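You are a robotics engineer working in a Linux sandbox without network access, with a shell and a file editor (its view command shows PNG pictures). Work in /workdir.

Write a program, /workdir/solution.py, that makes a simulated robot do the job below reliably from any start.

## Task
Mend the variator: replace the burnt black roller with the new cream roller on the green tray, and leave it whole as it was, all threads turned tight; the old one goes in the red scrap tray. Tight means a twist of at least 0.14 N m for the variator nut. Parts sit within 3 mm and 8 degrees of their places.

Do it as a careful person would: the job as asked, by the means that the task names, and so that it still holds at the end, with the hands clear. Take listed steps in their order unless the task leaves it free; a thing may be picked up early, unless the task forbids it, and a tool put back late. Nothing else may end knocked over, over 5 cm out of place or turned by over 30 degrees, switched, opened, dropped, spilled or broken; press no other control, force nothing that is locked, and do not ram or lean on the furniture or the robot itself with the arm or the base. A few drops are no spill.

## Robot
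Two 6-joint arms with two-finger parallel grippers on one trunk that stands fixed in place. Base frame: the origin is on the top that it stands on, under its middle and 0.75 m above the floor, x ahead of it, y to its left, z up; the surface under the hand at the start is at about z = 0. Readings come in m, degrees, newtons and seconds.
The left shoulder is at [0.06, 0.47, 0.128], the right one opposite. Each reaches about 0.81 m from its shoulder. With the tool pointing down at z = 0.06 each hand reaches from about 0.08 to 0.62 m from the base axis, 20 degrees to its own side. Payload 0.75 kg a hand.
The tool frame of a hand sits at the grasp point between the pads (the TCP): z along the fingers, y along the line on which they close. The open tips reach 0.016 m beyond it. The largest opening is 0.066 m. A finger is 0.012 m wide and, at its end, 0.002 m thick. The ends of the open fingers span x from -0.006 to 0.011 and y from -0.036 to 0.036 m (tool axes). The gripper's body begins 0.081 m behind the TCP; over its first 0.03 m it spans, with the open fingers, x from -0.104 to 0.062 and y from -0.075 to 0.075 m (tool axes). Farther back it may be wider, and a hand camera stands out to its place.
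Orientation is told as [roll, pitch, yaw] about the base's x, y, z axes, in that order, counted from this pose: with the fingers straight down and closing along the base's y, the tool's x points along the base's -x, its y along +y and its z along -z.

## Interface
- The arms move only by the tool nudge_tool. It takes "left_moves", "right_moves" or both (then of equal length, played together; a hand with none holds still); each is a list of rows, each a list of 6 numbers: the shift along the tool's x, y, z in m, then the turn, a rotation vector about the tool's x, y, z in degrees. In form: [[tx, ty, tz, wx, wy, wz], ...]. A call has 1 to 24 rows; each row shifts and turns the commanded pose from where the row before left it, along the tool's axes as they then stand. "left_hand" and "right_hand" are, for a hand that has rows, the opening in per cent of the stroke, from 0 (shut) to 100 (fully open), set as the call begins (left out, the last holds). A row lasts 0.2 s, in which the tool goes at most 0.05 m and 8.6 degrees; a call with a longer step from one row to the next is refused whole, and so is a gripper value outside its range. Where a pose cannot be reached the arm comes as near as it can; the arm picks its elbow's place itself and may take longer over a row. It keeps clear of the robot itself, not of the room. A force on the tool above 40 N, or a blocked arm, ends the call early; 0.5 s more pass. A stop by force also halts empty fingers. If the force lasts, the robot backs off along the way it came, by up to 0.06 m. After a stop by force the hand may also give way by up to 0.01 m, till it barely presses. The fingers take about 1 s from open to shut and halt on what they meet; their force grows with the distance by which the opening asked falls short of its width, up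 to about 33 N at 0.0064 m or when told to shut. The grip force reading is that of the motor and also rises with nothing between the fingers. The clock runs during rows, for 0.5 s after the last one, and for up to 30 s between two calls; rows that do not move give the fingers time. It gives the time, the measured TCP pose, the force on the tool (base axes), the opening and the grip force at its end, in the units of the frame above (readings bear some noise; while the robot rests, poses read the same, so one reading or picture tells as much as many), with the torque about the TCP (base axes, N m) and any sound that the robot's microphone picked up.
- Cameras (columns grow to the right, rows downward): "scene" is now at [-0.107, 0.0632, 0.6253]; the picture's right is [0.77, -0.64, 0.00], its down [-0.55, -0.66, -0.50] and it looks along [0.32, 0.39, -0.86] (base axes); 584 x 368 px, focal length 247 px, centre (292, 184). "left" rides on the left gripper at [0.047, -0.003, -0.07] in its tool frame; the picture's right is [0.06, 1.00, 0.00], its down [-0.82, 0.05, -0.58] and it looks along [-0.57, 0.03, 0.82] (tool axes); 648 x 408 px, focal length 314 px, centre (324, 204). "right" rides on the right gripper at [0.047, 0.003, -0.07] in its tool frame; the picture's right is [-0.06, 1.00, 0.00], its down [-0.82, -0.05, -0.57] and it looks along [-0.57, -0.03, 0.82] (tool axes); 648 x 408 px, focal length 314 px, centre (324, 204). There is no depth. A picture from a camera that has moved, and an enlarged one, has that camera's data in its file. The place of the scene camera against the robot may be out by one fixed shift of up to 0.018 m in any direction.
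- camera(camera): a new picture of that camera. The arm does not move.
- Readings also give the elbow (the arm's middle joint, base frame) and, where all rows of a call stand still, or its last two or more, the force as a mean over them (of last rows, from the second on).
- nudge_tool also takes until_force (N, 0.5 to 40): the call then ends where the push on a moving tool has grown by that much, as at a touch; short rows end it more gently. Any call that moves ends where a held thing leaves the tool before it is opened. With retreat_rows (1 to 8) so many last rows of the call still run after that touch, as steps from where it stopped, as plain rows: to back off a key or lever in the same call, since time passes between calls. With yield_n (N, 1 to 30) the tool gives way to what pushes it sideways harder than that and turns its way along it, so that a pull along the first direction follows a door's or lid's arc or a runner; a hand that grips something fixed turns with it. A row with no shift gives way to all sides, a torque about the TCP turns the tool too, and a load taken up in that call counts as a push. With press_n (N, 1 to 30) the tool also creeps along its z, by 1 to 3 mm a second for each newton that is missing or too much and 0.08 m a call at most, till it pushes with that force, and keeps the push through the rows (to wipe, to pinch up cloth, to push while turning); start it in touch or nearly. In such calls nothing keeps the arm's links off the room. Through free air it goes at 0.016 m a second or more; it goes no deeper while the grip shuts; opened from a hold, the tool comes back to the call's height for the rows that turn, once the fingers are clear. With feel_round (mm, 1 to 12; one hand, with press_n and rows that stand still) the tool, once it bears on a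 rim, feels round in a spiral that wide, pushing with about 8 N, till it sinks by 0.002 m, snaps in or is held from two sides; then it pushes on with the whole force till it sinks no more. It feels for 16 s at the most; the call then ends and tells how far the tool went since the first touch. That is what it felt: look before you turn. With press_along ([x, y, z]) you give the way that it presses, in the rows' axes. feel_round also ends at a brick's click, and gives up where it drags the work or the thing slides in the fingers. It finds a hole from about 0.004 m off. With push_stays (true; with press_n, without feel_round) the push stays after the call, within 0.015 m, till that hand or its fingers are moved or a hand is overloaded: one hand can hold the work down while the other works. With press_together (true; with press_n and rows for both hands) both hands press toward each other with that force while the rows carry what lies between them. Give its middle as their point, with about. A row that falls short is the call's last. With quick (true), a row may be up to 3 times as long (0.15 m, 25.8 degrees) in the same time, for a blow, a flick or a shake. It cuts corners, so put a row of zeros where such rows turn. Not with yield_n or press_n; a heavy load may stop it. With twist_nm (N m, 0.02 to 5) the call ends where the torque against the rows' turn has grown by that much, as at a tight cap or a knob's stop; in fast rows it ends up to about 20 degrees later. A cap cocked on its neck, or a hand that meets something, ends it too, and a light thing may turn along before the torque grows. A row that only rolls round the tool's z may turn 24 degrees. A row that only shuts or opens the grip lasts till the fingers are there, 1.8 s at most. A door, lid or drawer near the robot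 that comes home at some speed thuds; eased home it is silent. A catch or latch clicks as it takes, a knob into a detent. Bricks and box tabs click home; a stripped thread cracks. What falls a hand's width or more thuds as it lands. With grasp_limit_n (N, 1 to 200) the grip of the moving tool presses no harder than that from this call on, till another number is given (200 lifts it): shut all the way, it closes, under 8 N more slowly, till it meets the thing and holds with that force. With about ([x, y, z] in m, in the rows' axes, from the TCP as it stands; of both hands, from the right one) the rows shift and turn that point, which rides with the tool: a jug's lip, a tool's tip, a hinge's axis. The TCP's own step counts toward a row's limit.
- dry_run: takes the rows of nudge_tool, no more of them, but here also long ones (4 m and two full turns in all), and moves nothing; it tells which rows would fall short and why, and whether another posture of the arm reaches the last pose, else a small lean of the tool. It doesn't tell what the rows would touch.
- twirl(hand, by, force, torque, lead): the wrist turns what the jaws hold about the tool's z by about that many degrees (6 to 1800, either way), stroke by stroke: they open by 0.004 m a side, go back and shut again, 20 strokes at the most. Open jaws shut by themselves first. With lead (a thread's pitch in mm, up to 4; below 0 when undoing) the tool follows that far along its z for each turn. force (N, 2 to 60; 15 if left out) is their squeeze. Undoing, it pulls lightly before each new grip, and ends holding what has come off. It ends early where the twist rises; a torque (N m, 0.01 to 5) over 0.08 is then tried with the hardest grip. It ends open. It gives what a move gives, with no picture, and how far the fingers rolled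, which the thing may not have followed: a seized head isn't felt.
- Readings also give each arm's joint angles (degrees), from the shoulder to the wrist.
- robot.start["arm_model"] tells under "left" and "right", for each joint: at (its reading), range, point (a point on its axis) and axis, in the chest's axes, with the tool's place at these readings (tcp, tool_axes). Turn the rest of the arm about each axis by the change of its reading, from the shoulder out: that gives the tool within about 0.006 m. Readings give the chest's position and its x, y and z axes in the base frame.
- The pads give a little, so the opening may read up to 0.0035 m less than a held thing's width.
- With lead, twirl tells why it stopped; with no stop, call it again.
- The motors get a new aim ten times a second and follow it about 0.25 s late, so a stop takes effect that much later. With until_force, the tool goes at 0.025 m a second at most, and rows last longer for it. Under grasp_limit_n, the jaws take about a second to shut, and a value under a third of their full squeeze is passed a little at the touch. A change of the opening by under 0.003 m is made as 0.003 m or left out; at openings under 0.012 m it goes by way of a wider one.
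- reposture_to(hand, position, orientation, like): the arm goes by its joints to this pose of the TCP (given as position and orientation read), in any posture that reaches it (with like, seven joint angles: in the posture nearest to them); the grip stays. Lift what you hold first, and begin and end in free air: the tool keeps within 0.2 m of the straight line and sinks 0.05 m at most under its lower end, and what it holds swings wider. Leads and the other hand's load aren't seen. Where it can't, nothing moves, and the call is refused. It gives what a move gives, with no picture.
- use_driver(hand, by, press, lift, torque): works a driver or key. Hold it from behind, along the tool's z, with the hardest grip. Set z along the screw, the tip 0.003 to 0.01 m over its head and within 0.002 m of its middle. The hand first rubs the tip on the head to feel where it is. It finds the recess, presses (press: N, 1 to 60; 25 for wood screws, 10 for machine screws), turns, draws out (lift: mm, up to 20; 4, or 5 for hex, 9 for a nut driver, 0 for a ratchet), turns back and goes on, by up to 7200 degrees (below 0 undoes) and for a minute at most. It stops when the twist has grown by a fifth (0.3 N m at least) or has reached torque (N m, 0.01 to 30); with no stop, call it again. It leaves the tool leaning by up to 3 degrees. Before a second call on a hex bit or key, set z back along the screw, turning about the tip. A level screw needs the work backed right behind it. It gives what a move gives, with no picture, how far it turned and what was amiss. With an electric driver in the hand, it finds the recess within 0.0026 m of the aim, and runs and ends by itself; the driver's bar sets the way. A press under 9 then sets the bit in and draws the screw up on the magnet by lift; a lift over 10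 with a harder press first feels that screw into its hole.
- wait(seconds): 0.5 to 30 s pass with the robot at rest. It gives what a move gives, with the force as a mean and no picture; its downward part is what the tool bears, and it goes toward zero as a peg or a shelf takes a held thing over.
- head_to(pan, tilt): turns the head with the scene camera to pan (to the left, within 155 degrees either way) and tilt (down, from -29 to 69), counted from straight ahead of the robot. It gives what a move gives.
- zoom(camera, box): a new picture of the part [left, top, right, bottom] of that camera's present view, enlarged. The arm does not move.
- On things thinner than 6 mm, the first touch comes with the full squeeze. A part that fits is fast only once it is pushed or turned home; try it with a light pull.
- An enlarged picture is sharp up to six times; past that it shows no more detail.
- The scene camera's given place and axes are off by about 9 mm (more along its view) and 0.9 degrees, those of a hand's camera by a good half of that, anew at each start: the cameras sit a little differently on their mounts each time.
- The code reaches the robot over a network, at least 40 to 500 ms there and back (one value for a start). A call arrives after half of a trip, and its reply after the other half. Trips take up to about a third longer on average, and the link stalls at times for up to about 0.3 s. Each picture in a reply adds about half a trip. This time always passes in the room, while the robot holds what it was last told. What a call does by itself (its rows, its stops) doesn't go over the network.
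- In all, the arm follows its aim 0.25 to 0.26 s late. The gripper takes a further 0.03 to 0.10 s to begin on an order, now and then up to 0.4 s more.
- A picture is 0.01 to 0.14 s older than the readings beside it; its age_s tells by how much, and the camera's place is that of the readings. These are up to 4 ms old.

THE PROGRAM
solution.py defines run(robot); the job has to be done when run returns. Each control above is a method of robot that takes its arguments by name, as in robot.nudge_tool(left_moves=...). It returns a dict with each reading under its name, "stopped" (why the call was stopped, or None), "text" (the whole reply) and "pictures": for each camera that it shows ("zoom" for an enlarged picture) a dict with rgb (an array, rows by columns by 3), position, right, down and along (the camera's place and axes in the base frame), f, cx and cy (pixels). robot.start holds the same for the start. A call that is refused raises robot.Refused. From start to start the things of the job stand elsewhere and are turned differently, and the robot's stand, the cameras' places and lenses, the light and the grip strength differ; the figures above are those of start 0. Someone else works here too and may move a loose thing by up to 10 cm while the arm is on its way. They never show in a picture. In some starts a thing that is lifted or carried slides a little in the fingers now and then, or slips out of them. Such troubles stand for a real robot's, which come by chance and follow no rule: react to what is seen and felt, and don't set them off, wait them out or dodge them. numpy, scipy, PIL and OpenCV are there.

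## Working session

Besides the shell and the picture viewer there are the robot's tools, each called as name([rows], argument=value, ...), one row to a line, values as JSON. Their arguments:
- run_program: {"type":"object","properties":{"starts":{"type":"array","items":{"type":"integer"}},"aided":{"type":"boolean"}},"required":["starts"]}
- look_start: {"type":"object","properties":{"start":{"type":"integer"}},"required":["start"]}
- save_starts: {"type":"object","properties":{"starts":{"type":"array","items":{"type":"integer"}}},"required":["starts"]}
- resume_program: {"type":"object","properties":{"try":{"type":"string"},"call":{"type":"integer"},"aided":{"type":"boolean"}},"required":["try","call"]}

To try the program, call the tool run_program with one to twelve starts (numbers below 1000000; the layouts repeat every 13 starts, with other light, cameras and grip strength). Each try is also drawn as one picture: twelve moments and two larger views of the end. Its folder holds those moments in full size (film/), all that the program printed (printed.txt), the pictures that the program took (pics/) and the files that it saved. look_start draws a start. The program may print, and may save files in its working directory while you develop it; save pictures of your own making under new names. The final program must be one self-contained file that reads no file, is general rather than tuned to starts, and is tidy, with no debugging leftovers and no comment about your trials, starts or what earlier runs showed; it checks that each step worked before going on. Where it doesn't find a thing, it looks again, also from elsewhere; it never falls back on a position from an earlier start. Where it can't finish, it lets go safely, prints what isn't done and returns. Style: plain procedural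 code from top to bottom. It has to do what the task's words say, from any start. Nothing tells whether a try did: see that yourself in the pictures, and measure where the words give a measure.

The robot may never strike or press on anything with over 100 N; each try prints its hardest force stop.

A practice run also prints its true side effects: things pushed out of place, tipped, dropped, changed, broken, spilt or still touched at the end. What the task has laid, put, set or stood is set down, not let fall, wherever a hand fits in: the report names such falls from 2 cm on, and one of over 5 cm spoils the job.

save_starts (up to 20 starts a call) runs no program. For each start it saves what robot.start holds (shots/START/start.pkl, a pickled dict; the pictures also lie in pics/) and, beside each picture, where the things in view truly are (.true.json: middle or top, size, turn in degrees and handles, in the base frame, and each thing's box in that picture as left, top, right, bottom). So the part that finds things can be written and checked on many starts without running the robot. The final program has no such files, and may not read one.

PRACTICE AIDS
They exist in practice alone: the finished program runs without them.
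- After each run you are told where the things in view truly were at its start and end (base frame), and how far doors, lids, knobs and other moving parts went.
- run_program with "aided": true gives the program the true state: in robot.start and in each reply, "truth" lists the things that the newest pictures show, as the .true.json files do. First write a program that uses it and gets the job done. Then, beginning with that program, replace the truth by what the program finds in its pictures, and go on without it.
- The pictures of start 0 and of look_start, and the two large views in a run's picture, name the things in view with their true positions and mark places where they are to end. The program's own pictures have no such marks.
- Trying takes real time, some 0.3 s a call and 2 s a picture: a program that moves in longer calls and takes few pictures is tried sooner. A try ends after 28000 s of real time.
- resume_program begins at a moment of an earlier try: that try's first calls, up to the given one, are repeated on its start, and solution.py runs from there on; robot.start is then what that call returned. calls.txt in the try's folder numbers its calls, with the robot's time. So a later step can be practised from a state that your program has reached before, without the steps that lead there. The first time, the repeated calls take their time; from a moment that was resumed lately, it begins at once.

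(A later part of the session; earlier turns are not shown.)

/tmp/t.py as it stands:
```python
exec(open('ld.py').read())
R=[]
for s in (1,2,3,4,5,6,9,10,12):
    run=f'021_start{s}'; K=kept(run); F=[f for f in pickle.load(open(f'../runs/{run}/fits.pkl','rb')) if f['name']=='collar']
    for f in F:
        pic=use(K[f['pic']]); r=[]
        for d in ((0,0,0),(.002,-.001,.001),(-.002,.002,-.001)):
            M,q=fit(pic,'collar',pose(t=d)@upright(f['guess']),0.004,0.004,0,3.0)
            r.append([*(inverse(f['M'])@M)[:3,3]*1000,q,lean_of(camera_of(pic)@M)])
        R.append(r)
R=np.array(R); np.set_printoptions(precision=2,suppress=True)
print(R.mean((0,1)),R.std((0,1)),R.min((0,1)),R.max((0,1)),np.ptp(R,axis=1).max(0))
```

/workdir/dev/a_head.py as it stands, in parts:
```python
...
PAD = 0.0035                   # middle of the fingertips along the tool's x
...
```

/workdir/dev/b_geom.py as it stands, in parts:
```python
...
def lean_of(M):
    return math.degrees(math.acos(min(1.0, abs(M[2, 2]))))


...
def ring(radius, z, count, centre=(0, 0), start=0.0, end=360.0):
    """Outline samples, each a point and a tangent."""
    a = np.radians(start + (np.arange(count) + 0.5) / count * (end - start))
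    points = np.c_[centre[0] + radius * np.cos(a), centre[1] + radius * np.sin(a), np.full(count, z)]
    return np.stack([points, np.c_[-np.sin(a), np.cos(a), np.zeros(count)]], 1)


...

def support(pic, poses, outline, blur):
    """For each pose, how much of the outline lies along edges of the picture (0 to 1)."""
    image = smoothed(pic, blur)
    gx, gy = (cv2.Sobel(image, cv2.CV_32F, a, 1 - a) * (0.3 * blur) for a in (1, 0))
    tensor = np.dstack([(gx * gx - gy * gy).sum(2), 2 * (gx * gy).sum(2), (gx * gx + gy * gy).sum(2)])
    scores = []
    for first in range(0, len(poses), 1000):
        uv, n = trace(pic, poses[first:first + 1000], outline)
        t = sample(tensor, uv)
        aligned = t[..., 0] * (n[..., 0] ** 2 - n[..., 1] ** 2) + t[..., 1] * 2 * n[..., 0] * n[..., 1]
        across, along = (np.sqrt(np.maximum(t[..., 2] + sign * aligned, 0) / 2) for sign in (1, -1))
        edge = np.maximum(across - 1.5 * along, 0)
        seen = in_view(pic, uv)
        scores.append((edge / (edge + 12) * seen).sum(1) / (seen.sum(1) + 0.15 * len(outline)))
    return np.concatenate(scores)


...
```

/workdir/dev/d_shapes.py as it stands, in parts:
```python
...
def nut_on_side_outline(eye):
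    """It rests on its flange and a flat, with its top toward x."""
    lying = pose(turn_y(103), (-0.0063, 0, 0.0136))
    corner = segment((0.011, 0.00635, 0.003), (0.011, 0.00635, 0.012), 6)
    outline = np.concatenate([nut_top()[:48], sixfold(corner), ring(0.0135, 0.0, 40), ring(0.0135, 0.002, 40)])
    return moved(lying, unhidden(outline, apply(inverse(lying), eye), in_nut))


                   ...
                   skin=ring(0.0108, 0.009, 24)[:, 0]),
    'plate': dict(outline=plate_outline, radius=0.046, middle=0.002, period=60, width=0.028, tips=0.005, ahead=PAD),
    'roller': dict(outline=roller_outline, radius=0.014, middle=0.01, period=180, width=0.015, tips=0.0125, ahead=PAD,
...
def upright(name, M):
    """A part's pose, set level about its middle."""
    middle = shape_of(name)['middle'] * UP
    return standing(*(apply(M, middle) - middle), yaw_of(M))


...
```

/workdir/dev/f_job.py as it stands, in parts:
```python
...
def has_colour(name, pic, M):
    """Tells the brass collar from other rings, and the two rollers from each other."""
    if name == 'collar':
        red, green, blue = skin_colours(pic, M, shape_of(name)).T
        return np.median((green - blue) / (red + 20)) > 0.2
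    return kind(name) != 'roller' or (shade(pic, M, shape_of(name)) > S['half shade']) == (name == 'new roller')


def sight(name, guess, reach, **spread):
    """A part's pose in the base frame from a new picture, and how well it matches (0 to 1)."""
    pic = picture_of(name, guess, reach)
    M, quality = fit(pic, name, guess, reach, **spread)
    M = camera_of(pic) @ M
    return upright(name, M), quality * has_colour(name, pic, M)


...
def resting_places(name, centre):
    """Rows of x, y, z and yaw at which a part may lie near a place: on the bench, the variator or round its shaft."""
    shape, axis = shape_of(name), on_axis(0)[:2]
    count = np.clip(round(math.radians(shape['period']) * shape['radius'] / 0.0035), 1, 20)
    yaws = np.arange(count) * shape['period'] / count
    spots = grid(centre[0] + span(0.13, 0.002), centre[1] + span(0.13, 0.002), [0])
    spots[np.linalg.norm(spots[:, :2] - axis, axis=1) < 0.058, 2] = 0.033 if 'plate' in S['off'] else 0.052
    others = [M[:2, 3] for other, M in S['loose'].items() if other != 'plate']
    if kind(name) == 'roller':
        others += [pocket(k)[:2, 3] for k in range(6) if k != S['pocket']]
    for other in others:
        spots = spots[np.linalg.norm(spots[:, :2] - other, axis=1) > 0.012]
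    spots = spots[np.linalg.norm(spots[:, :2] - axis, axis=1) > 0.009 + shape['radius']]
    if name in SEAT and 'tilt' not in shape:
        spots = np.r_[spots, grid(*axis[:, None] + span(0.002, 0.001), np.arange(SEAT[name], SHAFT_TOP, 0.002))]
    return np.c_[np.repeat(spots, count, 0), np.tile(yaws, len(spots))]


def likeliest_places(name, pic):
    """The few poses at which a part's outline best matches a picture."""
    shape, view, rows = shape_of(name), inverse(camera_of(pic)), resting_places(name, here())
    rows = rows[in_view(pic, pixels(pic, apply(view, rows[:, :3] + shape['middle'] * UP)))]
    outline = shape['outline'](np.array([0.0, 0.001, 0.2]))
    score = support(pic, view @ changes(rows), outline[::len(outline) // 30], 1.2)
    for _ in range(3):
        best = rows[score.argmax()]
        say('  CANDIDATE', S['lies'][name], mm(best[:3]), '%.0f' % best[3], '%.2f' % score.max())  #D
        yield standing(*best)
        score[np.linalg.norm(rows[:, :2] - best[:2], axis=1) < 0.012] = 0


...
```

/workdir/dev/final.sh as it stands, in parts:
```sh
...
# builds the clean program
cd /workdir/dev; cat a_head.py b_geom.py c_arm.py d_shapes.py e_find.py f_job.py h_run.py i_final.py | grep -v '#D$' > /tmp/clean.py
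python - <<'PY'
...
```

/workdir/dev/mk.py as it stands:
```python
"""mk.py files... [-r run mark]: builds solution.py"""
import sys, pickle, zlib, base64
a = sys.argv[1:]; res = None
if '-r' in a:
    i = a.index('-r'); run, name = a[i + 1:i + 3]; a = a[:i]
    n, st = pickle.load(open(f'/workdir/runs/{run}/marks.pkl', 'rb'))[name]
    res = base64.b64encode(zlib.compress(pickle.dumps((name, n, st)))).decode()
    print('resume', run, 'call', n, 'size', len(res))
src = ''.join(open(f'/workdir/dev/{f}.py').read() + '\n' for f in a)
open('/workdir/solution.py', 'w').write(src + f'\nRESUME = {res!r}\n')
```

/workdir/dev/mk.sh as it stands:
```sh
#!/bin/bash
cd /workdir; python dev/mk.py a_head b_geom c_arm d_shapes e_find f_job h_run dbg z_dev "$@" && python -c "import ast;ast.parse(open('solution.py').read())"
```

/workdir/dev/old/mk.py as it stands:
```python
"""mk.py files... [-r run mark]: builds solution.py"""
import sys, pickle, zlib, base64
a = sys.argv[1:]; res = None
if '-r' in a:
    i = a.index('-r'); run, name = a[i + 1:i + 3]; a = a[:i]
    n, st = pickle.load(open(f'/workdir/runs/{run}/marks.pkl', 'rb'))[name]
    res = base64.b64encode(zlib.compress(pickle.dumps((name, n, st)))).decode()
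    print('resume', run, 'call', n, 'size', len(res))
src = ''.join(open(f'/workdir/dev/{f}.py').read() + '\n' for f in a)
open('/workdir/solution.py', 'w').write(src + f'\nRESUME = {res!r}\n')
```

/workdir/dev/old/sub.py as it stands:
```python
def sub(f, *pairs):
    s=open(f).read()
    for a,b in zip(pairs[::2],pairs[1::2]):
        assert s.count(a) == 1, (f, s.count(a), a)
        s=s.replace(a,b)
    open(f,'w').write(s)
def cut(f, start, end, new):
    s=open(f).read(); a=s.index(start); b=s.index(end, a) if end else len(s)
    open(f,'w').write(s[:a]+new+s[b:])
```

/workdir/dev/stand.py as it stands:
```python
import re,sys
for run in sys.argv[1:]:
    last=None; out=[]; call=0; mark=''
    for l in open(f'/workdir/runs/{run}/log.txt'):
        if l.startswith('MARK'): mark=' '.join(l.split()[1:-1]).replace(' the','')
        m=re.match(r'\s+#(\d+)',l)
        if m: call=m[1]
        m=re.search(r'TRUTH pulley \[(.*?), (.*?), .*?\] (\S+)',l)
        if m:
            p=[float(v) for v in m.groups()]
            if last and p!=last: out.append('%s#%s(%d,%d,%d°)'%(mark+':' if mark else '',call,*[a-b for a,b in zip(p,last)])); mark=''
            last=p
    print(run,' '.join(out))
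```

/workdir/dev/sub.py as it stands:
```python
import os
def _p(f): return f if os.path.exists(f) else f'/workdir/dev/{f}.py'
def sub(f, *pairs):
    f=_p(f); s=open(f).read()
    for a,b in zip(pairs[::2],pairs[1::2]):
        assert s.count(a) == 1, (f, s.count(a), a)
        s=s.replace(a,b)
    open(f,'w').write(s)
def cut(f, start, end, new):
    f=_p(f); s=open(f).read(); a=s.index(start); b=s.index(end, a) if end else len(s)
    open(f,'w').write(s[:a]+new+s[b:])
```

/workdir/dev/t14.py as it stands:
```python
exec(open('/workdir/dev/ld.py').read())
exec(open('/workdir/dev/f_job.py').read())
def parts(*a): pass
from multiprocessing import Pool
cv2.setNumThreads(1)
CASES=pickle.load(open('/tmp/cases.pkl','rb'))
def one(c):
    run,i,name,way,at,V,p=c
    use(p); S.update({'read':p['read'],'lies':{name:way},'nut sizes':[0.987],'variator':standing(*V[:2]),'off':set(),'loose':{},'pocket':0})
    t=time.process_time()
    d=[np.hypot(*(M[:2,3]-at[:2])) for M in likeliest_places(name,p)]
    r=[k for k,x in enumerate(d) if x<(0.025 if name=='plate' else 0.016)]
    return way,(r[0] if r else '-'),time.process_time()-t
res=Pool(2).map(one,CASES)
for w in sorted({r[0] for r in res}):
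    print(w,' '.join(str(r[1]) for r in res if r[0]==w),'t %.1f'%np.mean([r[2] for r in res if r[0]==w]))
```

```bash
cd /workdir; cat > /tmp/e.py <<'E'
exec(open('/workdir/dev/sub.py').read())
sub('b_geom', '''def support(pic, poses, outline, blur):
    """For each pose, how much of the outline lies along edges of the picture (0 to 1)."""''', '''def support(pic, poses, outline, blur, straight=0.0):
    """For each pose, how much of the outline lies along edges of the picture (0 to 1).

    straight takes that share off for edges that all run one way, like the gaps between planks."""''',
'''        aligned = t[..., 0] * (n[..., 0] ** 2 - n[..., 1] ** 2) + t[..., 1] * 2 * n[..., 0] * n[..., 1]
''','''        way = (n[..., 0] + 1j * n[..., 1]) ** 2
        aligned = t[..., 0] * way.real + t[..., 1] * way.imag
''',
'''        scores.append((edge / (edge + 12) * seen).sum(1) / (seen.sum(1) + 0.15 * len(outline)))
''','''        votes = edge / (edge + 12) * seen
        scores.append((votes.sum(1) - straight * abs((votes * way).sum(1))) / (seen.sum(1) + 0.15 * len(outline)))
''')
sub('f_job', "outline[::len(outline) // 30], 1.2)", "outline[::len(outline) // NP], BL, ST)", "/ 0.0035), 1, 20)", "/ DY), 1, 40)")
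sub('d_shapes', "ring(0.0135, 0.0, 40), ring(0.0135, 0.002, 40)", "ring(0.0133, 0.0, 40), ring(0.0134, 0.0015, 40)")
E
python /tmp/e.py; for v in "30 1.2 0.7 0.0035" "30 1.2 1.0 0.0035" "30 1.2 0.8 0.0025" "50 1.0 0.8 0.0025"; do set -- $v; echo $v; sed "s/^def parts.*/&\nNP,BL,ST,DY=$1,$2,$3,$4/" dev/t14.py > /tmp/t.py; python /tmp/t.py; done
```

```text
30 1.2 0.7 0.0035
collar 1 1 0 0 0 0 0 t 0.1
nut 0 0 0 0 0 0 0 0 0 0 t 0.3
nut on its side 0 0 0 1 0 0 0 t 1.6
nut upside down 0 0 0 0 0 0 0 0 0 0 0 0 0 0 t 0.1
plate 0 0 t 0.8
plate askew 0 0 0 0 0 0 0 0 0 0 0 0 0 0 0 t 1.9
plate steep 0 0 0 0 0 0 0 0 0 0 0 0 0 0 0 0 0 0 0 0 1 0 2 0 0 0 0 0 0 t 1.8
roller 0 0 0 0 0 1 0 0 0 t 0.7
roller on end 0 0 0 0 0 0 0 0 0 0 0 0 0 t 0.1
30 1.2 1.0 0.0035
collar 1 1 0 0 0 0 0 t 0.1
nut 0 0 0 0 0 0 0 0 0 0 t 0.4
nut on its side 0 0 1 0 0 0 1 t 1.8
nut upside down 0 0 0 0 0 0 0 0 0 0 0 0 0 0 t 0.1
plate 0 0 t 0.8
plate askew 0 0 0 0 0 0 0 0 0 0 0 0 0 0 0 t 2.1
plate steep 0 0 0 0 0 0 0 0 0 0 0 - 0 0 2 0 0 0 0 0 - - - 0 0 0 0 0 0 t 1.9
roller 0 0 0 0 0 1 0 0 0 t 0.7
roller on end 0 0 0 0 0 0 0 0 0 0 0 0 0 t 0.1
30 1.2 0.8 0.0025
collar 1 1 0 0 0 0 0 t 0.1
nut 0 0 0 0 0 0 0 0 0 0 t 0.5
nut on its side 0 0 0 0 0 0 0 t 2.4
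nut upside down 0 0 0 0 0 0 0 0 0 0 0 0 0 0 t 0.1
plate 0 0 t 1.1
plate askew 0 0 0 0 0 0 0 0 0 0 0 0 0 0 0 t 2.3
plate steep 0 0 0 0 0 0 0 0 0 0 0 0 0 0 0 0 0 0 0 0 - - - 0 0 0 0 0 0 t 2.2
roller 0 0 0 0 0 1 0 0 0 t 1.1
roller on end 0 0 0 0 0 0 0 0 0 0 0 0 0 t 0.1
50 1.0 0.8 0.0025
collar 1 1 0 0 0 0 0 t 0.2
nut 0 0 0 0 0 0 0 0 0 0 t 0.8
nut on its side 0 0 0 0 0 1 0 t 3.3
nut upside down 0 0 0 0 0 0 0 0 0 0 0 0 0 0 t 0.1
plate 0 0 t 1.7
plate askew 0 0 0 0 0 0 0 0 0 0 0 0 0 0 0 t 3.8
plate steep 0 0 0 0 0 0 0 0 0 0 0 1 0 0 0 0 0 0 0 0 0 0 0 0 0 0 0 0 0 t 3.5
roller 0 0 0 0 0 0 0 0 0 t 1.7
roller on end 0 0 0 0 0 0 0 0 0 0 0 0 0 t 0.1
```

```bash
cd /workdir; cat > /tmp/e.py <<'E'
exec(open('/workdir/dev/sub.py').read())
sub('f_job', "outline[::len(outline) // NP], BL, ST)", "outline[::len(outline) // 50], 1.0, 0.6)", "/ DY), 1, 40)", "/ 0.003), 1, 30)")
E
python /tmp/e.py; python dev/t14.py; dev/mk.sh -r 029_start25 'take off the ramp plate!0'
```

```text
collar 1 1 0 0 0 0 0 t 0.2
nut 0 0 0 0 0 0 0 0 0 0 t 0.7
nut on its side 0 0 0 0 0 0 0 t 2.4
nut upside down 0 0 0 0 0 0 0 0 0 0 0 0 0 0 t 0.1
plate 0 0 t 1.4
plate askew 0 0 0 0 0 0 0 0 0 0 0 0 0 0 0 t 2.9
plate steep 0 0 0 0 0 0 0 0 0 0 0 0 0 0 0 0 0 0 0 0 0 0 0 0 0 0 0 0 0 t 2.6
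roller 0 0 0 0 0 0 0 0 0 t 1.5
roller on end 0 0 0 0 0 0 0 0 0 0 0 0 0 t 0.1
resume 029_start25 call 161 size 167728
```

resume_program(try="029_start25", call=161, aided=true)

```text
start 25: the program ran to its end; ended at 591 s after 225 calls; force stops 0; side effects: none; picture: runs/032_start25/film.png
truly, at the start (base frame, m): variator pulley on its stand middle [0.208, 0.314, 0.045], turned -40.0 degrees; cream roller middle [0.219, 0.117, 0.014], turned -151.0 degrees; ramp plate middle [0.208, 0.314, 0.057], turned -40.0 degrees; variator nut middle [0.208, 0.314, 0.08], turned -40.0 degrees; scrap top [0.357, 0.148, 0.004], turned -80.0 degrees; clutch pressure plate middle [0.49, -0.328, 0.017], turned -80.0 degrees; cardboard scrap middle [0.53, -0.541, 0.001], turned -90.0 degrees; green wire middle [0.461, 0.581, 0.078]; blue flat screwdriver middle [0.545, -0.361, 0.009], turned 93.0 degrees; worn brake shoe middle [0.475, -0.31, 0.013], turned 38.0 degrees; emery stick middle [0.394, -0.27, 0.003], turned 8.0 degrees; gear lever middle [0.629, -0.365, 0.026], turned -88.0 degrees; primary gear middle [0.666, -0.446, 0.059], turned -12.0 degrees; steel brake shoe middle [0.517, 0.22, 0.051], turned 45.0 degrees; starter motor middle [0.661, -0.363, 0.036], turned -117.0 degrees; clutch plate middle [0.618, -0.29, 0.039], turned -72.0 degrees
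truly, at the end (base frame, m): variator pulley on its stand middle [0.207, 0.314, 0.045], turned -40.0 degrees; cream roller middle [0.235, 0.291, 0.04], turned -40.0 degrees; cream roller middle [0.241, 0.326, 0.04], turned 20.0 degrees; cream roller middle [0.213, 0.349, 0.04], turned 80.0 degrees; cream roller middle [0.18, 0.337, 0.04], turned 140.0 degrees; cream roller middle [0.174, 0.302, 0.04], turned -160.0 degrees; cream roller middle [0.201, 0.278, 0.04], turned 83.0 degrees; ramp plate middle [0.253, 0.42, 0.014], turned -29.0 degrees; spacer collar middle [0.129, 0.218, 0.005], turned -68.0 degrees; variator nut middle [0.302, 0.236, 0.007], turned 41.0 degrees; burnt black roller middle [0.346, 0.147, 0.014], turned -2.0 degrees; scrap top [0.357, 0.148, 0.004], turned -80.0 degrees; clutch pressure plate middle [0.49, -0.328, 0.017], turned -80.0 degrees; green wire middle [0.461, 0.581, 0.078]; cardboard scrap middle [0.53, -0.541, 0.001], turned -90.0 degrees; blue flat screwdriver middle [0.545, -0.361, 0.009], turned 93.0 degrees
truly, parts that move: fuel tap lever turns from 0 (shut) to 90 (open) degrees: 0 at the start, 0 to 0 on the way, 0 at the end
Could not put on the ramp plate yet: the plate is not where it was
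Could not put on the ramp plate yet: the plate is not where it was
Could not put on the ramp plate yet: the plate is not where it was
Could not put on the ramp plate yet: the plate is not where it was
Could not put on the ramp plate yet: the plate is not where it was
GAVE UP
```

```bash
cd /workdir; dev/L 032_start25 200 | grep -v -e '^PIC' | sed 's/TRUTH pulley.*ramp/ramp/; s/; spacer.*//' | sed -n '1,/MARK put the burnt/p' | head -70;  dev/L 032_start25 200 'MARK fit' 'ramp plate!1' | grep -v -e '^PIC' -e '^#' -e CANDI| cut -c1-250
```

```text
AFRESH
MARK take off the ramp plate 162
AFRESH
#164 t=264.8 at [247.1,394.0,126.9] sl [1.1,-0.4,2.6] y-22.0/0.0 l0.6 F [1.6,-0.2,0.5] Tz 0.0 w 0.0081 0.1
#165 t=266.3 at [244.5,394.9,133.5] sl [3.7,-1.3,7.5] y-22.0/-0.0 l1.4 F [0.4,-0.4,-2.4] Tz -0.04 w 0.0081 0.1
#166 t=268.1 at [244.3,395.1,134.6] sl [3.9,-1.5,6.4] y-82.1/0.3 l1.3 F [0.7,-0.6,-2.3] Tz -0.03 w 0.0081 0.1
#167 t=269.9 at [245.3,394.6,172.8] sl [2.9,-1.0,7.2] y-112.1/0.5 l1.4 F [0.2,-0.7,-2.6] Tz 0.0 w 0.0655 0.1
CANDIDATE plate [247.3,406.6,0.0] 34 0.29
FIT plate [248.3,409.4,6.2] off [1.0,2.8,6.2] y32.5 l8.6 q 0.83
CANDIDATE plate [131.3,290.6,0.0] 22 0.24
FIT plate [128.2,284.7,-9.7] off [-3.1,-5.9,-9.7] y25.2 l0.5 q 0.17
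CANDIDATE plate [202.9,307.5,50.0] 4 0.24
FIT plate [208.7,309.9,49.1] off [5.8,2.3,-0.9] y6.7 l0.4 q 0.45
CANDIDATE plate askew [249.3,410.6,0.0] 48 0.46
FIT plate [249.0,410.7,-0.9] off [-0.3,0.1,-0.9] y62.6 l0.9 q 0.76
CANDIDATE plate askew [131.3,298.6,0.0] 180 0.22
FIT plate [131.5,300.1,2.6] off [0.2,1.5,2.6] y-172.1 l1.3 q 0.18
CANDIDATE plate askew [245.3,264.6,0.0] 312 0.20
FIT plate [243.0,261.1,4.7] off [-2.3,-3.5,4.7] y-50.3 l3.1 q 0.23
CANDIDATE plate aslant [251.3,414.6,0.0] 84 0.35
FIT plate [249.5,412.4,-8.3] off [-1.8,-2.2,-8.3] y69.0 l2.3 q 0.44
CANDIDATE plate aslant [137.3,290.6,0.0] 312 0.23
FIT plate [139.0,293.0,2.3] off [1.7,2.4,2.3] y-55.5 l2.2 q 0.20
CANDIDATE plate aslant [135.3,302.6,0.0] 204 0.21
FIT plate [133.6,304.3,3.3] off [-1.7,1.7,3.3] y-148.6 l1.2 q 0.21
CANDIDATE plate steep [251.3,414.6,0.0] 84 0.26
FIT plate [249.2,412.1,-10.2] off [-2.1,-2.5,-10.2] y81.4 l3.3 q 0.34
CANDIDATE plate steep [141.3,294.6,0.0] 336 0.20
FIT plate [143.8,294.4,2.6] off [2.5,-0.2,2.6] y-39.3 l0.4 q 0.19
CANDIDATE plate steep [139.3,324.6,0.0] 288 0.19
FIT plate [136.9,327.9,1.5] off [-2.4,3.3,1.5] y-83.8 l1.2 q 0.24
FOUND plate plate [248.4,409.7,6.2] y33 q 0.83
TRUTH pulley [208.0,314.0,45.0] -40.0 0; cream roller [235.0,291.0,40.0] -40.0 90; cream roller [241.0,326.0,40.0] 20.0 90; cream roller [214.0,349.0,40.0] 80.0 89; cream roller [180.0,337.0,40.0] 140
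AFRESH
MARK put the burnt roller in the scrap tray 181
MARK fit the new roller 214
AFRESH
TRAY green 0.70 [213.6,109.4,4.0]
FIT new roller [212.2,110.9,6.5] off [-1.4,1.5,2.5] y29.1 l1.1 q 0.65
FIT new roller [213.0,110.0,5.0] off [0.7,-0.7,-1.5] y29.6 l0.1 q 0.76
FIT new roller [213.1,110.6,4.7] off [0.2,0.5,-0.3] y29.7 l0.2 q 0.76
TRUTH pulley [207.0,314.0,45.0] -40.0 0; cream roller [219.0,117.0,14.0] 50.0 90; ramp plate [253.0,420.0,14.0] -29.0 8; nut [302.0,236.0,7.0] 41.0 0; burnt black roller [346.0,147.0,14.0] -2.0 90;
FIT new roller [210.5,115.0,16.3] off [-0.5,-0.0,0.0] y29.9 l2.1 q 0.75
IN HAND new roller [3.6,0.7,27.6] -> [3.2,0.5,27.9] l0.3
TRUTH pulley [207.0,314.0,45.0] -40.0 0; cream roller [217.0,122.0,26.0] 93.0 92; ramp plate [253.0,420.0,14.0] -29.0 8; nut [302.0,236.0,7.0] 41.0 0; burnt black roller [346.0,147.0,14.0] -2.0 90;
FIT open [198.2,306.1,0.1] off [-0.9,-0.3,0.1] y22.7 l0.0 q 0.72
FIT new roller [193.9,270.1,57.2] off [-0.1,-0.3,0.2] y-97.4 l0.0 q 0.69
IN HAND new roller [3.2,0.5,27.9] -> [3.5,0.3,27.5] l0.3
TRUTH pulley [207.0,314.0,45.0] -40.0 0; cream roller [235.0,291.0,40.0] -40.0 90; cream roller [174.0,302.0,40.0] -160.0 89; cream roller [201.0,278.0,67.0] -139.0 89; ramp plate [253.0,420.0,14.0] -
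FIT open [199.0,306.6,0.1] off [0.7,0.5,0.1] y22.8 l0.1 q 0.73
FOOT new roller [0.3,0.3,-0.3]
TRUTH pulley [207.0,314.0,45.0] -40.0 0; cream roller [235.0,291.0,40.0] -40.0 90; cream roller [174.0,302.0,40.0] -160.0 89; cream roller [201.0,278.0,40.0] -138.0 89; ramp plate [253.0,420.0,14.0] -
FIT open [198.7,306.3,-0.3] off [-0.0,-0.2,-0.3] y22.8 l0.1 q 0.81
FIT new roller [193.9,270.7,29.9] off [-0.4,0.0,-0.1] y-97.3 l0.3 q 0.81
SEATED roller [-0.5,0.0,-0.1]
TRUTH pulley [207.0,314.0,45.0] -40.0 0; cream roller [235.0,291.0,40.0] -40.0 90; cream roller [174.0,302.0,40.0] -160.0 89; cream roller [201.0,278.0,40.0] 83.0 90; ramp plate [253.0,420.0,14.0] -29
MARK put on the ramp plate 257
AFRESH
FIT open [200.9,305.7,0.3] off [2.1,-0.7,0.3] y22.3 l0.3 q 0.79
FIT plate [251.5,413.6,5.3] off [3.1,3.9,-0.9] y35.9 l0.8 q 0.31
TROUBLE put on the ramp plate the plate is not where it was
TRUTH pulley [207.0,314.0,45.0] -40.0 0; cream roller [241.0,326.0,40.0] 20.0 90; cream roller [213.0,349.0,40.0] 80.0 89; cream roller [201.0,278.0,40.0] 83.0 90; ramp plate [253.0,420.0,14.0] -29.0 
MARK put on the ramp plate!0 269
FIT plate [250.1,411.4,5.7] off [1.3,0.9,5.7] y32.6 l8.1 q 0.80
FIT plate [135.1,290.5,-0.3] off [0.3,0.0,-0.3] y6.9 l1.5 q 0.17
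FIT plate [207.8,309.1,44.6] off [5.5,1.2,-5.4] y4.6 l1.6 q 0.35
FIT plate [251.0,412.3,-1.4] off [0.2,-0.2,-1.4] y60.1 l0.6 q 0.76
FIT plate [279.4,308.7,2.6] off [0.6,0.2,2.6] y-12.6 l0.6 q 0.14
FIT plate [136.4,290.2,-5.2] off [-2.4,-4.3,-5.2] y-116.5 l0.4 q 0.16
FIT plate [251.5,414.9,-8.6] off [-1.3,-3.6,-8.6] y69.8 l1.7 q 0.47
FIT plate [255.1,286.4,3.2] off [0.3,3.9,3.2] y173.2 l2.1 q 0.25
FIT plate [133.6,293.0,-4.3] off [-1.2,0.5,-4.3] y-129.7 l0.3 q 0.15
FIT plate [251.9,413.5,-11.7] off [-0.9,-5.0,-11.7] y88.6 l2.4 q 0.40
FIT plate [275.4,292.5,4.9] off [-5.4,2.0,4.9] y-111.1 l1.8 q 0.19
FIT plate [135.6,315.0,4.4] off [2.8,2.5,4.4] y-23.6 l0.6 q 0.19
FOUND plate plate [250.3,411.7,5.7] y33 q 0.80
TRUTH pulley [207.0,314.0,45.0] -40.0 0; cream roller [235.0,291.0,40.0] -40.0 90; cream roller [241.0,326.0,40.0] 20.0 90; cream roller [213.0,349.0,40.0] 80.0 89; cream roller [180.0,337.0,40.0] 140
AFRESH
FIT open [200.2,306.1,-0.3] off [-0.1,0.2,-0.3] y22.3 l0.0 q 0.78
FIT plate [252.8,411.8,3.3] off [2.5,0.2,-2.4] y38.0 l0.9 q 0.30
TROUBLE put on the ramp plate the plate is not where it was
TRUTH pulley [207.0,314.0,45.0] -40.0 0; cream roller [235.0,291.0,40.0] -40.0 90; cream roller [241.0,326.0,40.0] 20.0 90; cream roller [213.0,349.0,40.0] 80.0 89; cream roller [180.0,337.0,40.0] 140
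MARK put on the ramp plate!1 297
```

```bash
cd /workdir; cat > /tmp/e.py <<'E'
exec(open('/workdir/dev/sub.py').read())
sub('f_job', "    return upright(name, M), quality * has_colour(name, pic, M)", "    return upright(name, M), (quality - 0.04 * max(lean_of(M) - 3, 0)) * has_colour(name, pic, M)")
sub('d_shapes', "period=60, width=0.028, tips=0.005, ahead=PAD),", "period=60, width=0.028, tips=0.005, ahead=PAD,\n                  lean=2.0),")
E
python /tmp/e.py; dev/mk.sh -r 029_start25 'take off the ramp plate!0'
```

```text
resume 029_start25 call 161 size 167724
```

resume_program(try="029_start25", call=161, aided=true)

```text
start 25: the program ran to its end; ended at 897 s after 404 calls; force stops 0; side effects: none; picture: runs/033_start25/film.png
truly, at the start (base frame, m): variator pulley on its stand middle [0.208, 0.314, 0.045], turned -40.0 degrees; cream roller middle [0.219, 0.117, 0.014], turned -151.0 degrees; ramp plate middle [0.208, 0.314, 0.057], turned -40.0 degrees; variator nut middle [0.208, 0.314, 0.08], turned -40.0 degrees; scrap top [0.357, 0.148, 0.004], turned -80.0 degrees; clutch pressure plate middle [0.49, -0.328, 0.017], turned -80.0 degrees; cardboard scrap middle [0.53, -0.541, 0.001], turned -90.0 degrees; green wire middle [0.461, 0.581, 0.078]; blue flat screwdriver middle [0.545, -0.361, 0.009], turned 93.0 degrees; worn brake shoe middle [0.475, -0.31, 0.013], turned 38.0 degrees; emery stick middle [0.394, -0.27, 0.003], turned 8.0 degrees; gear lever middle [0.629, -0.365, 0.026], turned -88.0 degrees; primary gear middle [0.666, -0.446, 0.059], turned -12.0 degrees; steel brake shoe middle [0.517, 0.22, 0.051], turned 45.0 degrees; starter motor middle [0.661, -0.363, 0.036], turned -117.0 degrees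; clutch plate middle [0.618, -0.29, 0.039], turned -72.0 degrees
truly, at the end (base frame, m): variator pulley on its stand middle [0.207, 0.314, 0.045], turned -40.0 degrees; ramp plate middle [0.208, 0.314, 0.057], turned -41.0 degrees; variator nut middle [0.207, 0.314, 0.08], turned -163.0 degrees; burnt black roller middle [0.346, 0.148, 0.014], turned -2.0 degrees; scrap top [0.357, 0.148, 0.004], turned -80.0 degrees; green wire middle [0.461, 0.581, 0.078]; clutch pressure plate middle [0.49, -0.328, 0.017], turned -80.0 degrees; cardboard scrap middle [0.53, -0.541, 0.001], turned -90.0 degrees; blue flat screwdriver middle [0.545, -0.361, 0.009], turned 93.0 degrees; worn brake shoe middle [0.475, -0.31, 0.013], turned 38.0 degrees; emery stick middle [0.394, -0.27, 0.003], turned 8.0 degrees; gear lever middle [0.629, -0.365, 0.026], turned -88.0 degrees; primary gear middle [0.666, -0.446, 0.059], turned -12.0 degrees; steel brake shoe middle [0.517, 0.22, 0.051], turned 45.0 degrees; starter motor middle [0.661, -0.363, 0.036], turned -117.0 degrees; clutch plate middle [0.618, -0.29, 0.039], turned -72.0 degrees
Could not put on the collar yet: the collar is not where it was
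DONE
```

```bash
cd /workdir; dev/L 033_start25 400 | grep -v -e '^PIC' -e CANDI | sed 's/TRUTH pulley.*ramp/ramp/; s/; spacer.*//; s/; nut.*//' | sed -n '/^FOUND/,/MARK put the burnt/p' | grep -v '^FIT.*q 0\.[0-4]' | cut -c1-150 | head -90; dev/L 033_start25 | grep -e FOOT -e FELT -e SEATED -e TRAY; python dev/stand.py 033_start25
```

```text
FOUND plate plate askew [249.1,410.6,-1.2] y50 q 0.75
ramp plate [253.0,420.0,14.0] -29.0 8
#181 t=289.1 at [246.5,394.4,175.8] sl [1.7,-0.8,4.2] y15.7/-0.5 l0.8 F [-0.5,0.5,-0.2] Tz 0.01 w 0.0655 0.1
#182 t=291.1 at [248.8,410.1,134.0] sl [0.3,0.5,1.0] y50.3/-0.4 l0.1 F [-0.3,-0.3,2.3] Tz -0.05 w 0.0395 0.0
#183 t=292.5 at [248.4,410.5,76.1] sl [0.7,0.1,-0.6] y50.3/-0.0 l0.3 F [0.9,-0.2,1.5] Tz 0.0 w 0.0395 0.0
FIT plate [250.9,415.6,-0.5] off [1.9,4.9,0.7] y77.0 l2.3 q 0.69
#185 t=295.2 at [252.2,419.2,46.8] sl [0.2,-0.4,-0.3] y77.0/-0.4 l0.3 F [0.3,0.9,1.5] Tz -0.04 w 0.0395 0.1
FIT plate [252.3,417.1,-1.2] off [0.8,1.7,-0.7] y76.7 l2.3 q 0.69
#187 t=297.2 at [254.0,420.0,37.1] sl [-0.6,-0.6,-0.1] y77.0/-0.1 l0.4 F [-0.1,0.1,2.2] Tz -0.05 w 0.0395 0.1
#188 t=298.4 at [253.4,420.3,32.6] sl [-0.2,-0.7,-0.3] y77.0/-0.0 l0.3 F [0.8,-0.3,1.8] Tz -0.02 w 0.0395 0.0
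#189 t=299.5 at [253.1,420.3,29.6] sl [0.3,-0.8,0.3] y77.0/-0.0 l0.3 F [-0.1,-0.4,1.6] Tz -0.03 w 0.0395 0.0
#190 t=300.7 at [253.3,420.1,28.4] sl [0.5,-0.7,-0.3] y77.0/-0.0 l0.4 F [0.8,0.0,1.7] Tz 0.01 w 0.0395 0.1
#191 t=301.8 at [253.9,420.0,27.4] sl [0.2,-0.5,0.1] y77.0/-0.0 l0.3 F [0.7,-0.6,2.4] Tz -0.04 w 0.0395 0.0
#192 t=304.1 at [253.8,419.3,27.0] sl [0.3,0.2,0.5] y77.0/-0.1 l0.3 F [1.2,-1.2,6.8] Tz -0.02 w 0.027 33.1
ramp plate [253.0,420.0,14.0] -29.0 8
#193 t=306.2 at [246.9,420.3,47.2] sl [7.2,-0.8,6.5] y77.0/-0.1 l1.6 F [0.5,-0.5,-4.5] Tz 0.01 w 0.027 32.9
FIT plate [245.7,419.1,19.4] off [0.0,1.3,0.4] y76.3 l2.4 q 0.75
IN HAND plate [2.6,0.3,28.2] -> [1.5,0.3,28.1] l1.1
ramp plate [247.0,423.0,35.0] -29.0 8
#195 t=310.3 at [259.6,426.8,92.1] sl [6.4,-0.8,4.6] y0.0/0.1 l1.0 F [-2.0,-0.3,-2.0] Tz -0.03 w 0.027 32.7
#196 t=311.6 at [264.5,425.8,93.0] sl [1.5,0.2,3.7] y0.0/0.3 l6.6 F [3.2,-0.7,-1.1] Tz 0.01 w 0.027 33.4
#197 t=313.5 at [265.4,425.9,73.7] sl [0.6,0.1,0.3] y0.0/0.3 l7.4 F [0.5,-0.7,0.0] Tz -0.05 w 0.027 33.6
#198 t=315.4 at [264.7,426.6,56.3] sl [1.7,-0.5,0.9] y0.0/0.2 l7.5 F [0.3,-0.7,0.1] Tz 0.02 w 0.027 32.8
#199 t=316.7 at [265.7,426.5,48.3] sl [1.5,-0.8,0.7] y0.0/0.2 l7.5 F [0.1,0.2,-0.3] Tz -0.01 w 0.027 32.8
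#200 t=317.9 at [265.7,426.5,44.7] sl [1.7,-1.1,0.2] y0.0/0.2 l7.5 F [-0.3,0.6,0.3] Tz -0.02 w 0.027 32.8
#201 t=319.0 at [266.3,425.7,42.2] sl [1.3,-0.7,0.4] y0.0/0.1 l7.6 F [0.0,0.9,0.7] Tz -0.03 w 0.027 33.0
#202 t=320.1 at [266.4,425.5,40.7] sl [1.0,-0.3,-0.1] y0.0/0.1 l7.5 F [0.1,1.4,0.4] Tz 0.01 w 0.027 33.2
#203 t=321.2 at [266.4,425.6,39.8] sl [0.8,-0.1,0.1] y0.0/0.1 l7.5 F [0.1,0.5,-0.1] Tz -0.02 w 0.027 33.2
#204 t=322.4 at [266.5,425.4,38.1] sl [0.7,0.1,0.3] y0.0/0.1 l7.5 F [0.6,-0.4,0.6] Tz -0.03 w 0.027 32.9
#205 t=323.5 at [265.6,425.0,36.6] sl [1.6,0.5,0.3] y0.0/0.1 l7.5 F [-0.1,-0.4,0.9] Tz 0.0 w 0.027 32.6
#206 t=324.6 at [265.1,425.4,34.9] sl [2.1,0.1,0.5] y0.0/0.1 l7.5 F [1.1,-1.7,0.2] Tz 0.0 w 0.027 33.0
#207 t=325.8 at [265.0,425.8,33.8] sl [2.2,-0.3,0.1] y0.0/0.1 l7.5 F [0.6,-0.3,-0.4] Tz 0.0 w 0.027 33.7
#208 t=326.9 at [265.7,425.9,31.9] sl [1.5,-0.4,0.5] y0.0/0.1 l7.5 F [-0.2,-0.4,0.0] Tz 0.01 w 0.027 32.5
#209 t=328.0 at [265.3,425.9,30.9] sl [1.9,-0.4,-0.0] y0.0/0.1 l7.6 F [0.7,-1.0,0.2] Tz 0.01 w 0.027 33.0
#210 t=329.1 at [265.3,425.9,29.1] sl [1.9,-0.4,0.3] y0.0/0.1 l7.5 F [-0.5,-0.2,0.8] Tz -0.01 w 0.027 32.3
#211 t=330.3 at [265.4,425.8,27.4] sl [1.8,-0.3,0.5] y0.0/0.1 l7.5 F [-0.3,0.7,0.0] Tz 0.01 w 0.027 32.7
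#212 t=331.5 at [265.1,425.8,25.8] sl [2.1,-0.3,0.6] y0.0/0.0 l7.5 F [0.3,0.1,0.4] Tz -0.04 w 0.027 33.0
#213 t=332.6 at [265.4,425.9,24.5] sl [1.8,-0.4,0.4] y0.0/0.0 l7.6 F [0.5,0.2,0.2] Tz 0.02 w 0.027 32.7
#214 t=333.8 at [265.0,426.1,23.0] sl [2.2,-0.6,0.4] y0.0/0.0 l7.6 F [0.9,-0.8,0.3] Tz -0.03 w 0.027 33.4
#215 t=334.9 at [265.7,426.0,21.5] sl [1.5,-0.5,0.4] y0.0/0.0 l7.6 F [-0.5,1.3,3.7] Tz -0.1 w 0.027 33.3
ramp plate [266.0,428.0,8.0] -106.0 0
#216 t=337.3 at [264.5,426.1,20.6] sl [2.7,-0.6,1.3] y0.0/-0.1 l7.6 F [-0.9,0.7,0.3] Tz 0.03 w 0.039 0.1
#217 t=340.1 at [260.8,426.4,59.9] sl [6.4,-0.9,6.7] y0.0/-0.0 l6.5 F [1.1,0.5,-3.1] Tz 0.02 w 0.039 0.1
#218 t=341.2 at [261.6,426.1,62.5] sl [5.6,-0.6,4.1] y0.0/0.0 l0.4 F [-2.0,0.4,-1.6] Tz 0.0 w 0.039 0.2
#219 t=342.7 at [263.3,425.6,126.8] sl [3.9,-0.1,8.2] y0.0/0.3 l1.5 F [-0.1,0.5,-2.6] Tz 0.02 w 0.039 0.1
#220 t=344.7 at [263.6,425.6,128.8] sl [3.6,-0.1,6.2] y-72.1/0.2 l1.3 F [1.1,-0.4,-1.0] Tz 0.02 w 0.039 0.1
#221 t=346.5 at [264.4,426.7,171.8] sl [3.6,-0.3,8.2] y-101.8/0.4 l1.4 F [0.1,-1.0,-2.6] Tz 0.03 w 0.066 0.1
FIT plate [264.0,418.4,-0.4] off [-0.4,-0.3,-0.4] y15.8 l1.1 q 0.63
FIT plate [261.7,419.3,-7.9] off [-2.7,-1.4,-7.9] y153.7 l8.0 q 0.72
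FOUND plate plate [264.0,418.4,-0.4] y16 q 0.63
ramp plate [266.0,428.0,7.0] -106.0 0
#235 t=365.1 at [265.0,426.9,175.0] sl [3.0,-0.5,5.0] y-41.8/-0.2 l1.0 F [-1.3,1.1,-0.9] Tz -0.02 w 0.066 0.0
#236 t=366.8 at [263.0,418.8,134.5] sl [1.0,-0.4,0.5] y-14.2/-0.1 l0.4 F [-0.5,-0.6,1.9] Tz -0.04 w 0.04 0.2
#237 t=368.1 at [263.8,418.4,76.2] sl [0.2,0.0,-1.2] y-14.2/0.4 l0.4 F [0.1,0.3,1.8] Tz 0.0 w 0.04 0.0
FIT plate [264.8,422.5,-0.6] off [0.8,4.1,-0.1] y17.1 l0.3 q 0.70
#239 t=371.0 at [266.9,422.2,38.7] sl [1.4,-0.5,-0.3] y-13.0/-0.2 l0.3 F [0.2,-0.1,2.7] Tz -0.01 w 0.04 0.0
FIT plate [265.6,424.2,-0.5] off [0.8,1.7,0.1] y17.7 l0.5 q 0.72
#241 t=373.0 at [268.8,422.9,29.3] sl [0.9,-0.4,0.1] y-13.0/-0.1 l0.2 F [0.3,-0.6,2.4] Tz 0.01 w 0.04 0.0
#242 t=374.1 at [269.2,423.5,25.6] sl [0.6,-0.6,-0.6] y-13.0/-0.1 l0.2 F [-0.4,-0.6,2.8] Tz -0.03 w 0.04 0.0
#243 t=375.2 at [269.1,423.3,22.7] sl [0.6,-0.5,-0.3] y-13.0/-0.1 l0.2 F [0.2,-0.2,2.6] Tz -0.02 w 0.04 0.1
#244 t=376.4 at [268.8,423.6,20.8] sl [0.8,-0.7,-0.4] y-13.0/-0.1 l0.1 F [0.3,0.7,2.2] Tz -0.01 w 0.04 0.1
#245 t=378.5 at [268.6,423.7,20.5] sl [1.0,-0.8,-0.1] y-13.0/-0.1 l0.2 F [0.4,-0.5,4.8] Tz -0.03 w 0.0274 33.1
ramp plate [266.0,427.0,7.0] -106.0 0
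#246 t=380.6 at [262.5,424.7,38.8] sl [7.1,-1.8,7.6] y-13.0/-0.1 l1.8 F [-0.2,-1.1,-5.6] Tz 0.01 w 0.0274 32.9
FIT plate [259.3,425.3,18.3] off [0.3,-0.0,0.4] y17.7 l1.4 q 0.89
IN HAND plate [3.0,-0.2,21.0] -> [2.9,0.1,20.9] l0.5
ramp plate [260.0,429.0,26.0] -106.0 1
#248 t=382.9 at [259.8,426.6,88.5] sl [6.2,-0.6,7.7] y-12.1/-0.3 l1.5 F [0.5,0.0,-4.2] Tz 0.01 w 0.0274 32.8
#249 t=384.2 at [268.0,425.8,45.8] sl [0.8,-0.5,0.1] y-12.1/-0.0 l0.2 F [0.5,0.0,0.0] Tz -0.02 w 0.0274 33.6
#250 t=385.7 at [268.3,425.8,34.7] sl [1.0,-0.8,0.3] y-12.1/-0.0 l0.2 F [0.5,0.1,-0.1] Tz -0.03 w 0.0274 33.2
#251 t=387.1 at [267.7,426.0,29.0] sl [1.9,-1.3,0.6] y-12.1/-0.0 l0.2 F [1.2,-0.6,-0.6] Tz -0.03 w 0.0274 33.0
#252 t=388.2 at [268.0,425.9,26.6] sl [2.3,-1.6,0.4] y-12.1/-0.0 l0.3 F [-0.9,0.6,0.2] Tz -0.03 w 0.0274 32.9
#253 t=389.3 at [268.9,425.6,24.8] sl [2.0,-1.7,0.2] y-12.1/-0.0 l0.2 F [-0.6,-0.3,-0.1] Tz -0.03 w 0.0274 33.3
#254 t=390.5 at [269.5,425.0,23.0] sl [1.3,-1.3,1.1] y-12.1/-0.0 l0.2 F [0.5,-0.5,0.6] Tz -0.02 w 0.0274 33.3
#255 t=391.7 at [269.1,425.1,21.6] sl [1.7,-1.4,1.0] y-12.1/-0.1 l0.1 F [0.1,-0.2,-0.1] Tz -0.03 w 0.0274 32.8
#256 t=392.8 at [269.3,425.0,20.4] sl [1.5,-1.3,0.7] y-12.1/-0.0 l0.2 F [-0.7,-0.4,4.3] Tz 0.02 w 0.0274 33.3
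#257 t=394.7 at [269.0,424.6,20.0] sl [1.8,-0.9,1.1] y-12.1/-0.0 l0.3 F [-0.3,0.5,-0.1] Tz 0.02 w 0.0394 0.0
#258 t=396.3 at [264.6,425.2,53.9] sl [6.2,-1.5,7.2] y-12.1/0.0 l1.6 F [0.8,-0.6,-2.9] Tz 0.01 w 0.0394 0.0
FIT plate [266.1,424.3,-0.5] off [-0.4,-1.3,-0.5] y18.5 l0.4 q 0.70
ramp plate [266.0,429.0,7.0] -105.0 0
AFRESH
MARK put the burnt roller in the scrap tray 260
FOUND collar collar [168.8,121.0,-1.7] y0 q 0.15
ramp plate [207.0,314.0,57.0] -41.0 0
#394 t=595.5 at [118.4,214.0,173.1] sl [1.1,-3.1,6.9] y-17.1/-0.4 l1.5 F [0.0,-1.0,-1.3] Tz 0.0 w 0.066 0.0
#395 t=597.2 at [118.2,213.9,173.4] sl [1.3,-3.0,6.6] y12.9/-0.3 l1.5 F [-0.2,-2.3,-0.1] Tz 0.0 w 0.066 0.1
FIT collar [191.4,211.0,1.7] off [1.2,-0.9,1.7] y0.0 l0.7 q 0.71
FOUND collar collar [191.5,211.0,1.7] y0 q 0.71
ramp plate [207.0,314.0,57.0] -41.0 0
AFRESH
TRAY red 0.49 [347.6,143.4,4.0]
TRAY green 0.70 [213.6,109.4,4.0]
FOOT new roller [-0.0,0.2,0.2]
SEATED roller [0.1,0.1,-0.3]
FOOT plate [0.3,-0.1,19.4]
FELT [1.5,0.8,-0.4]
SEATED plate [0.3,0.4,-0.3] 59.06874900462252
FOOT collar [0.6,0.5,5.3]
FELT [1.1,0.2,0.3]
SEATED collar [0.3,-0.4,0.6] 20.478064445851498
FOOT nut [0.2,0.1,0.7]
TRAY red 0.70 [345.6,141.4,4.0]
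033_start25 screw on nut:#463(-1,0,0°)
```

```bash
cd /workdir; mkdir -p dev/old/v34; cp dev/[a-i]_*.py dev/old/v34/; dev/mk.sh
```

```text
(no output)
```

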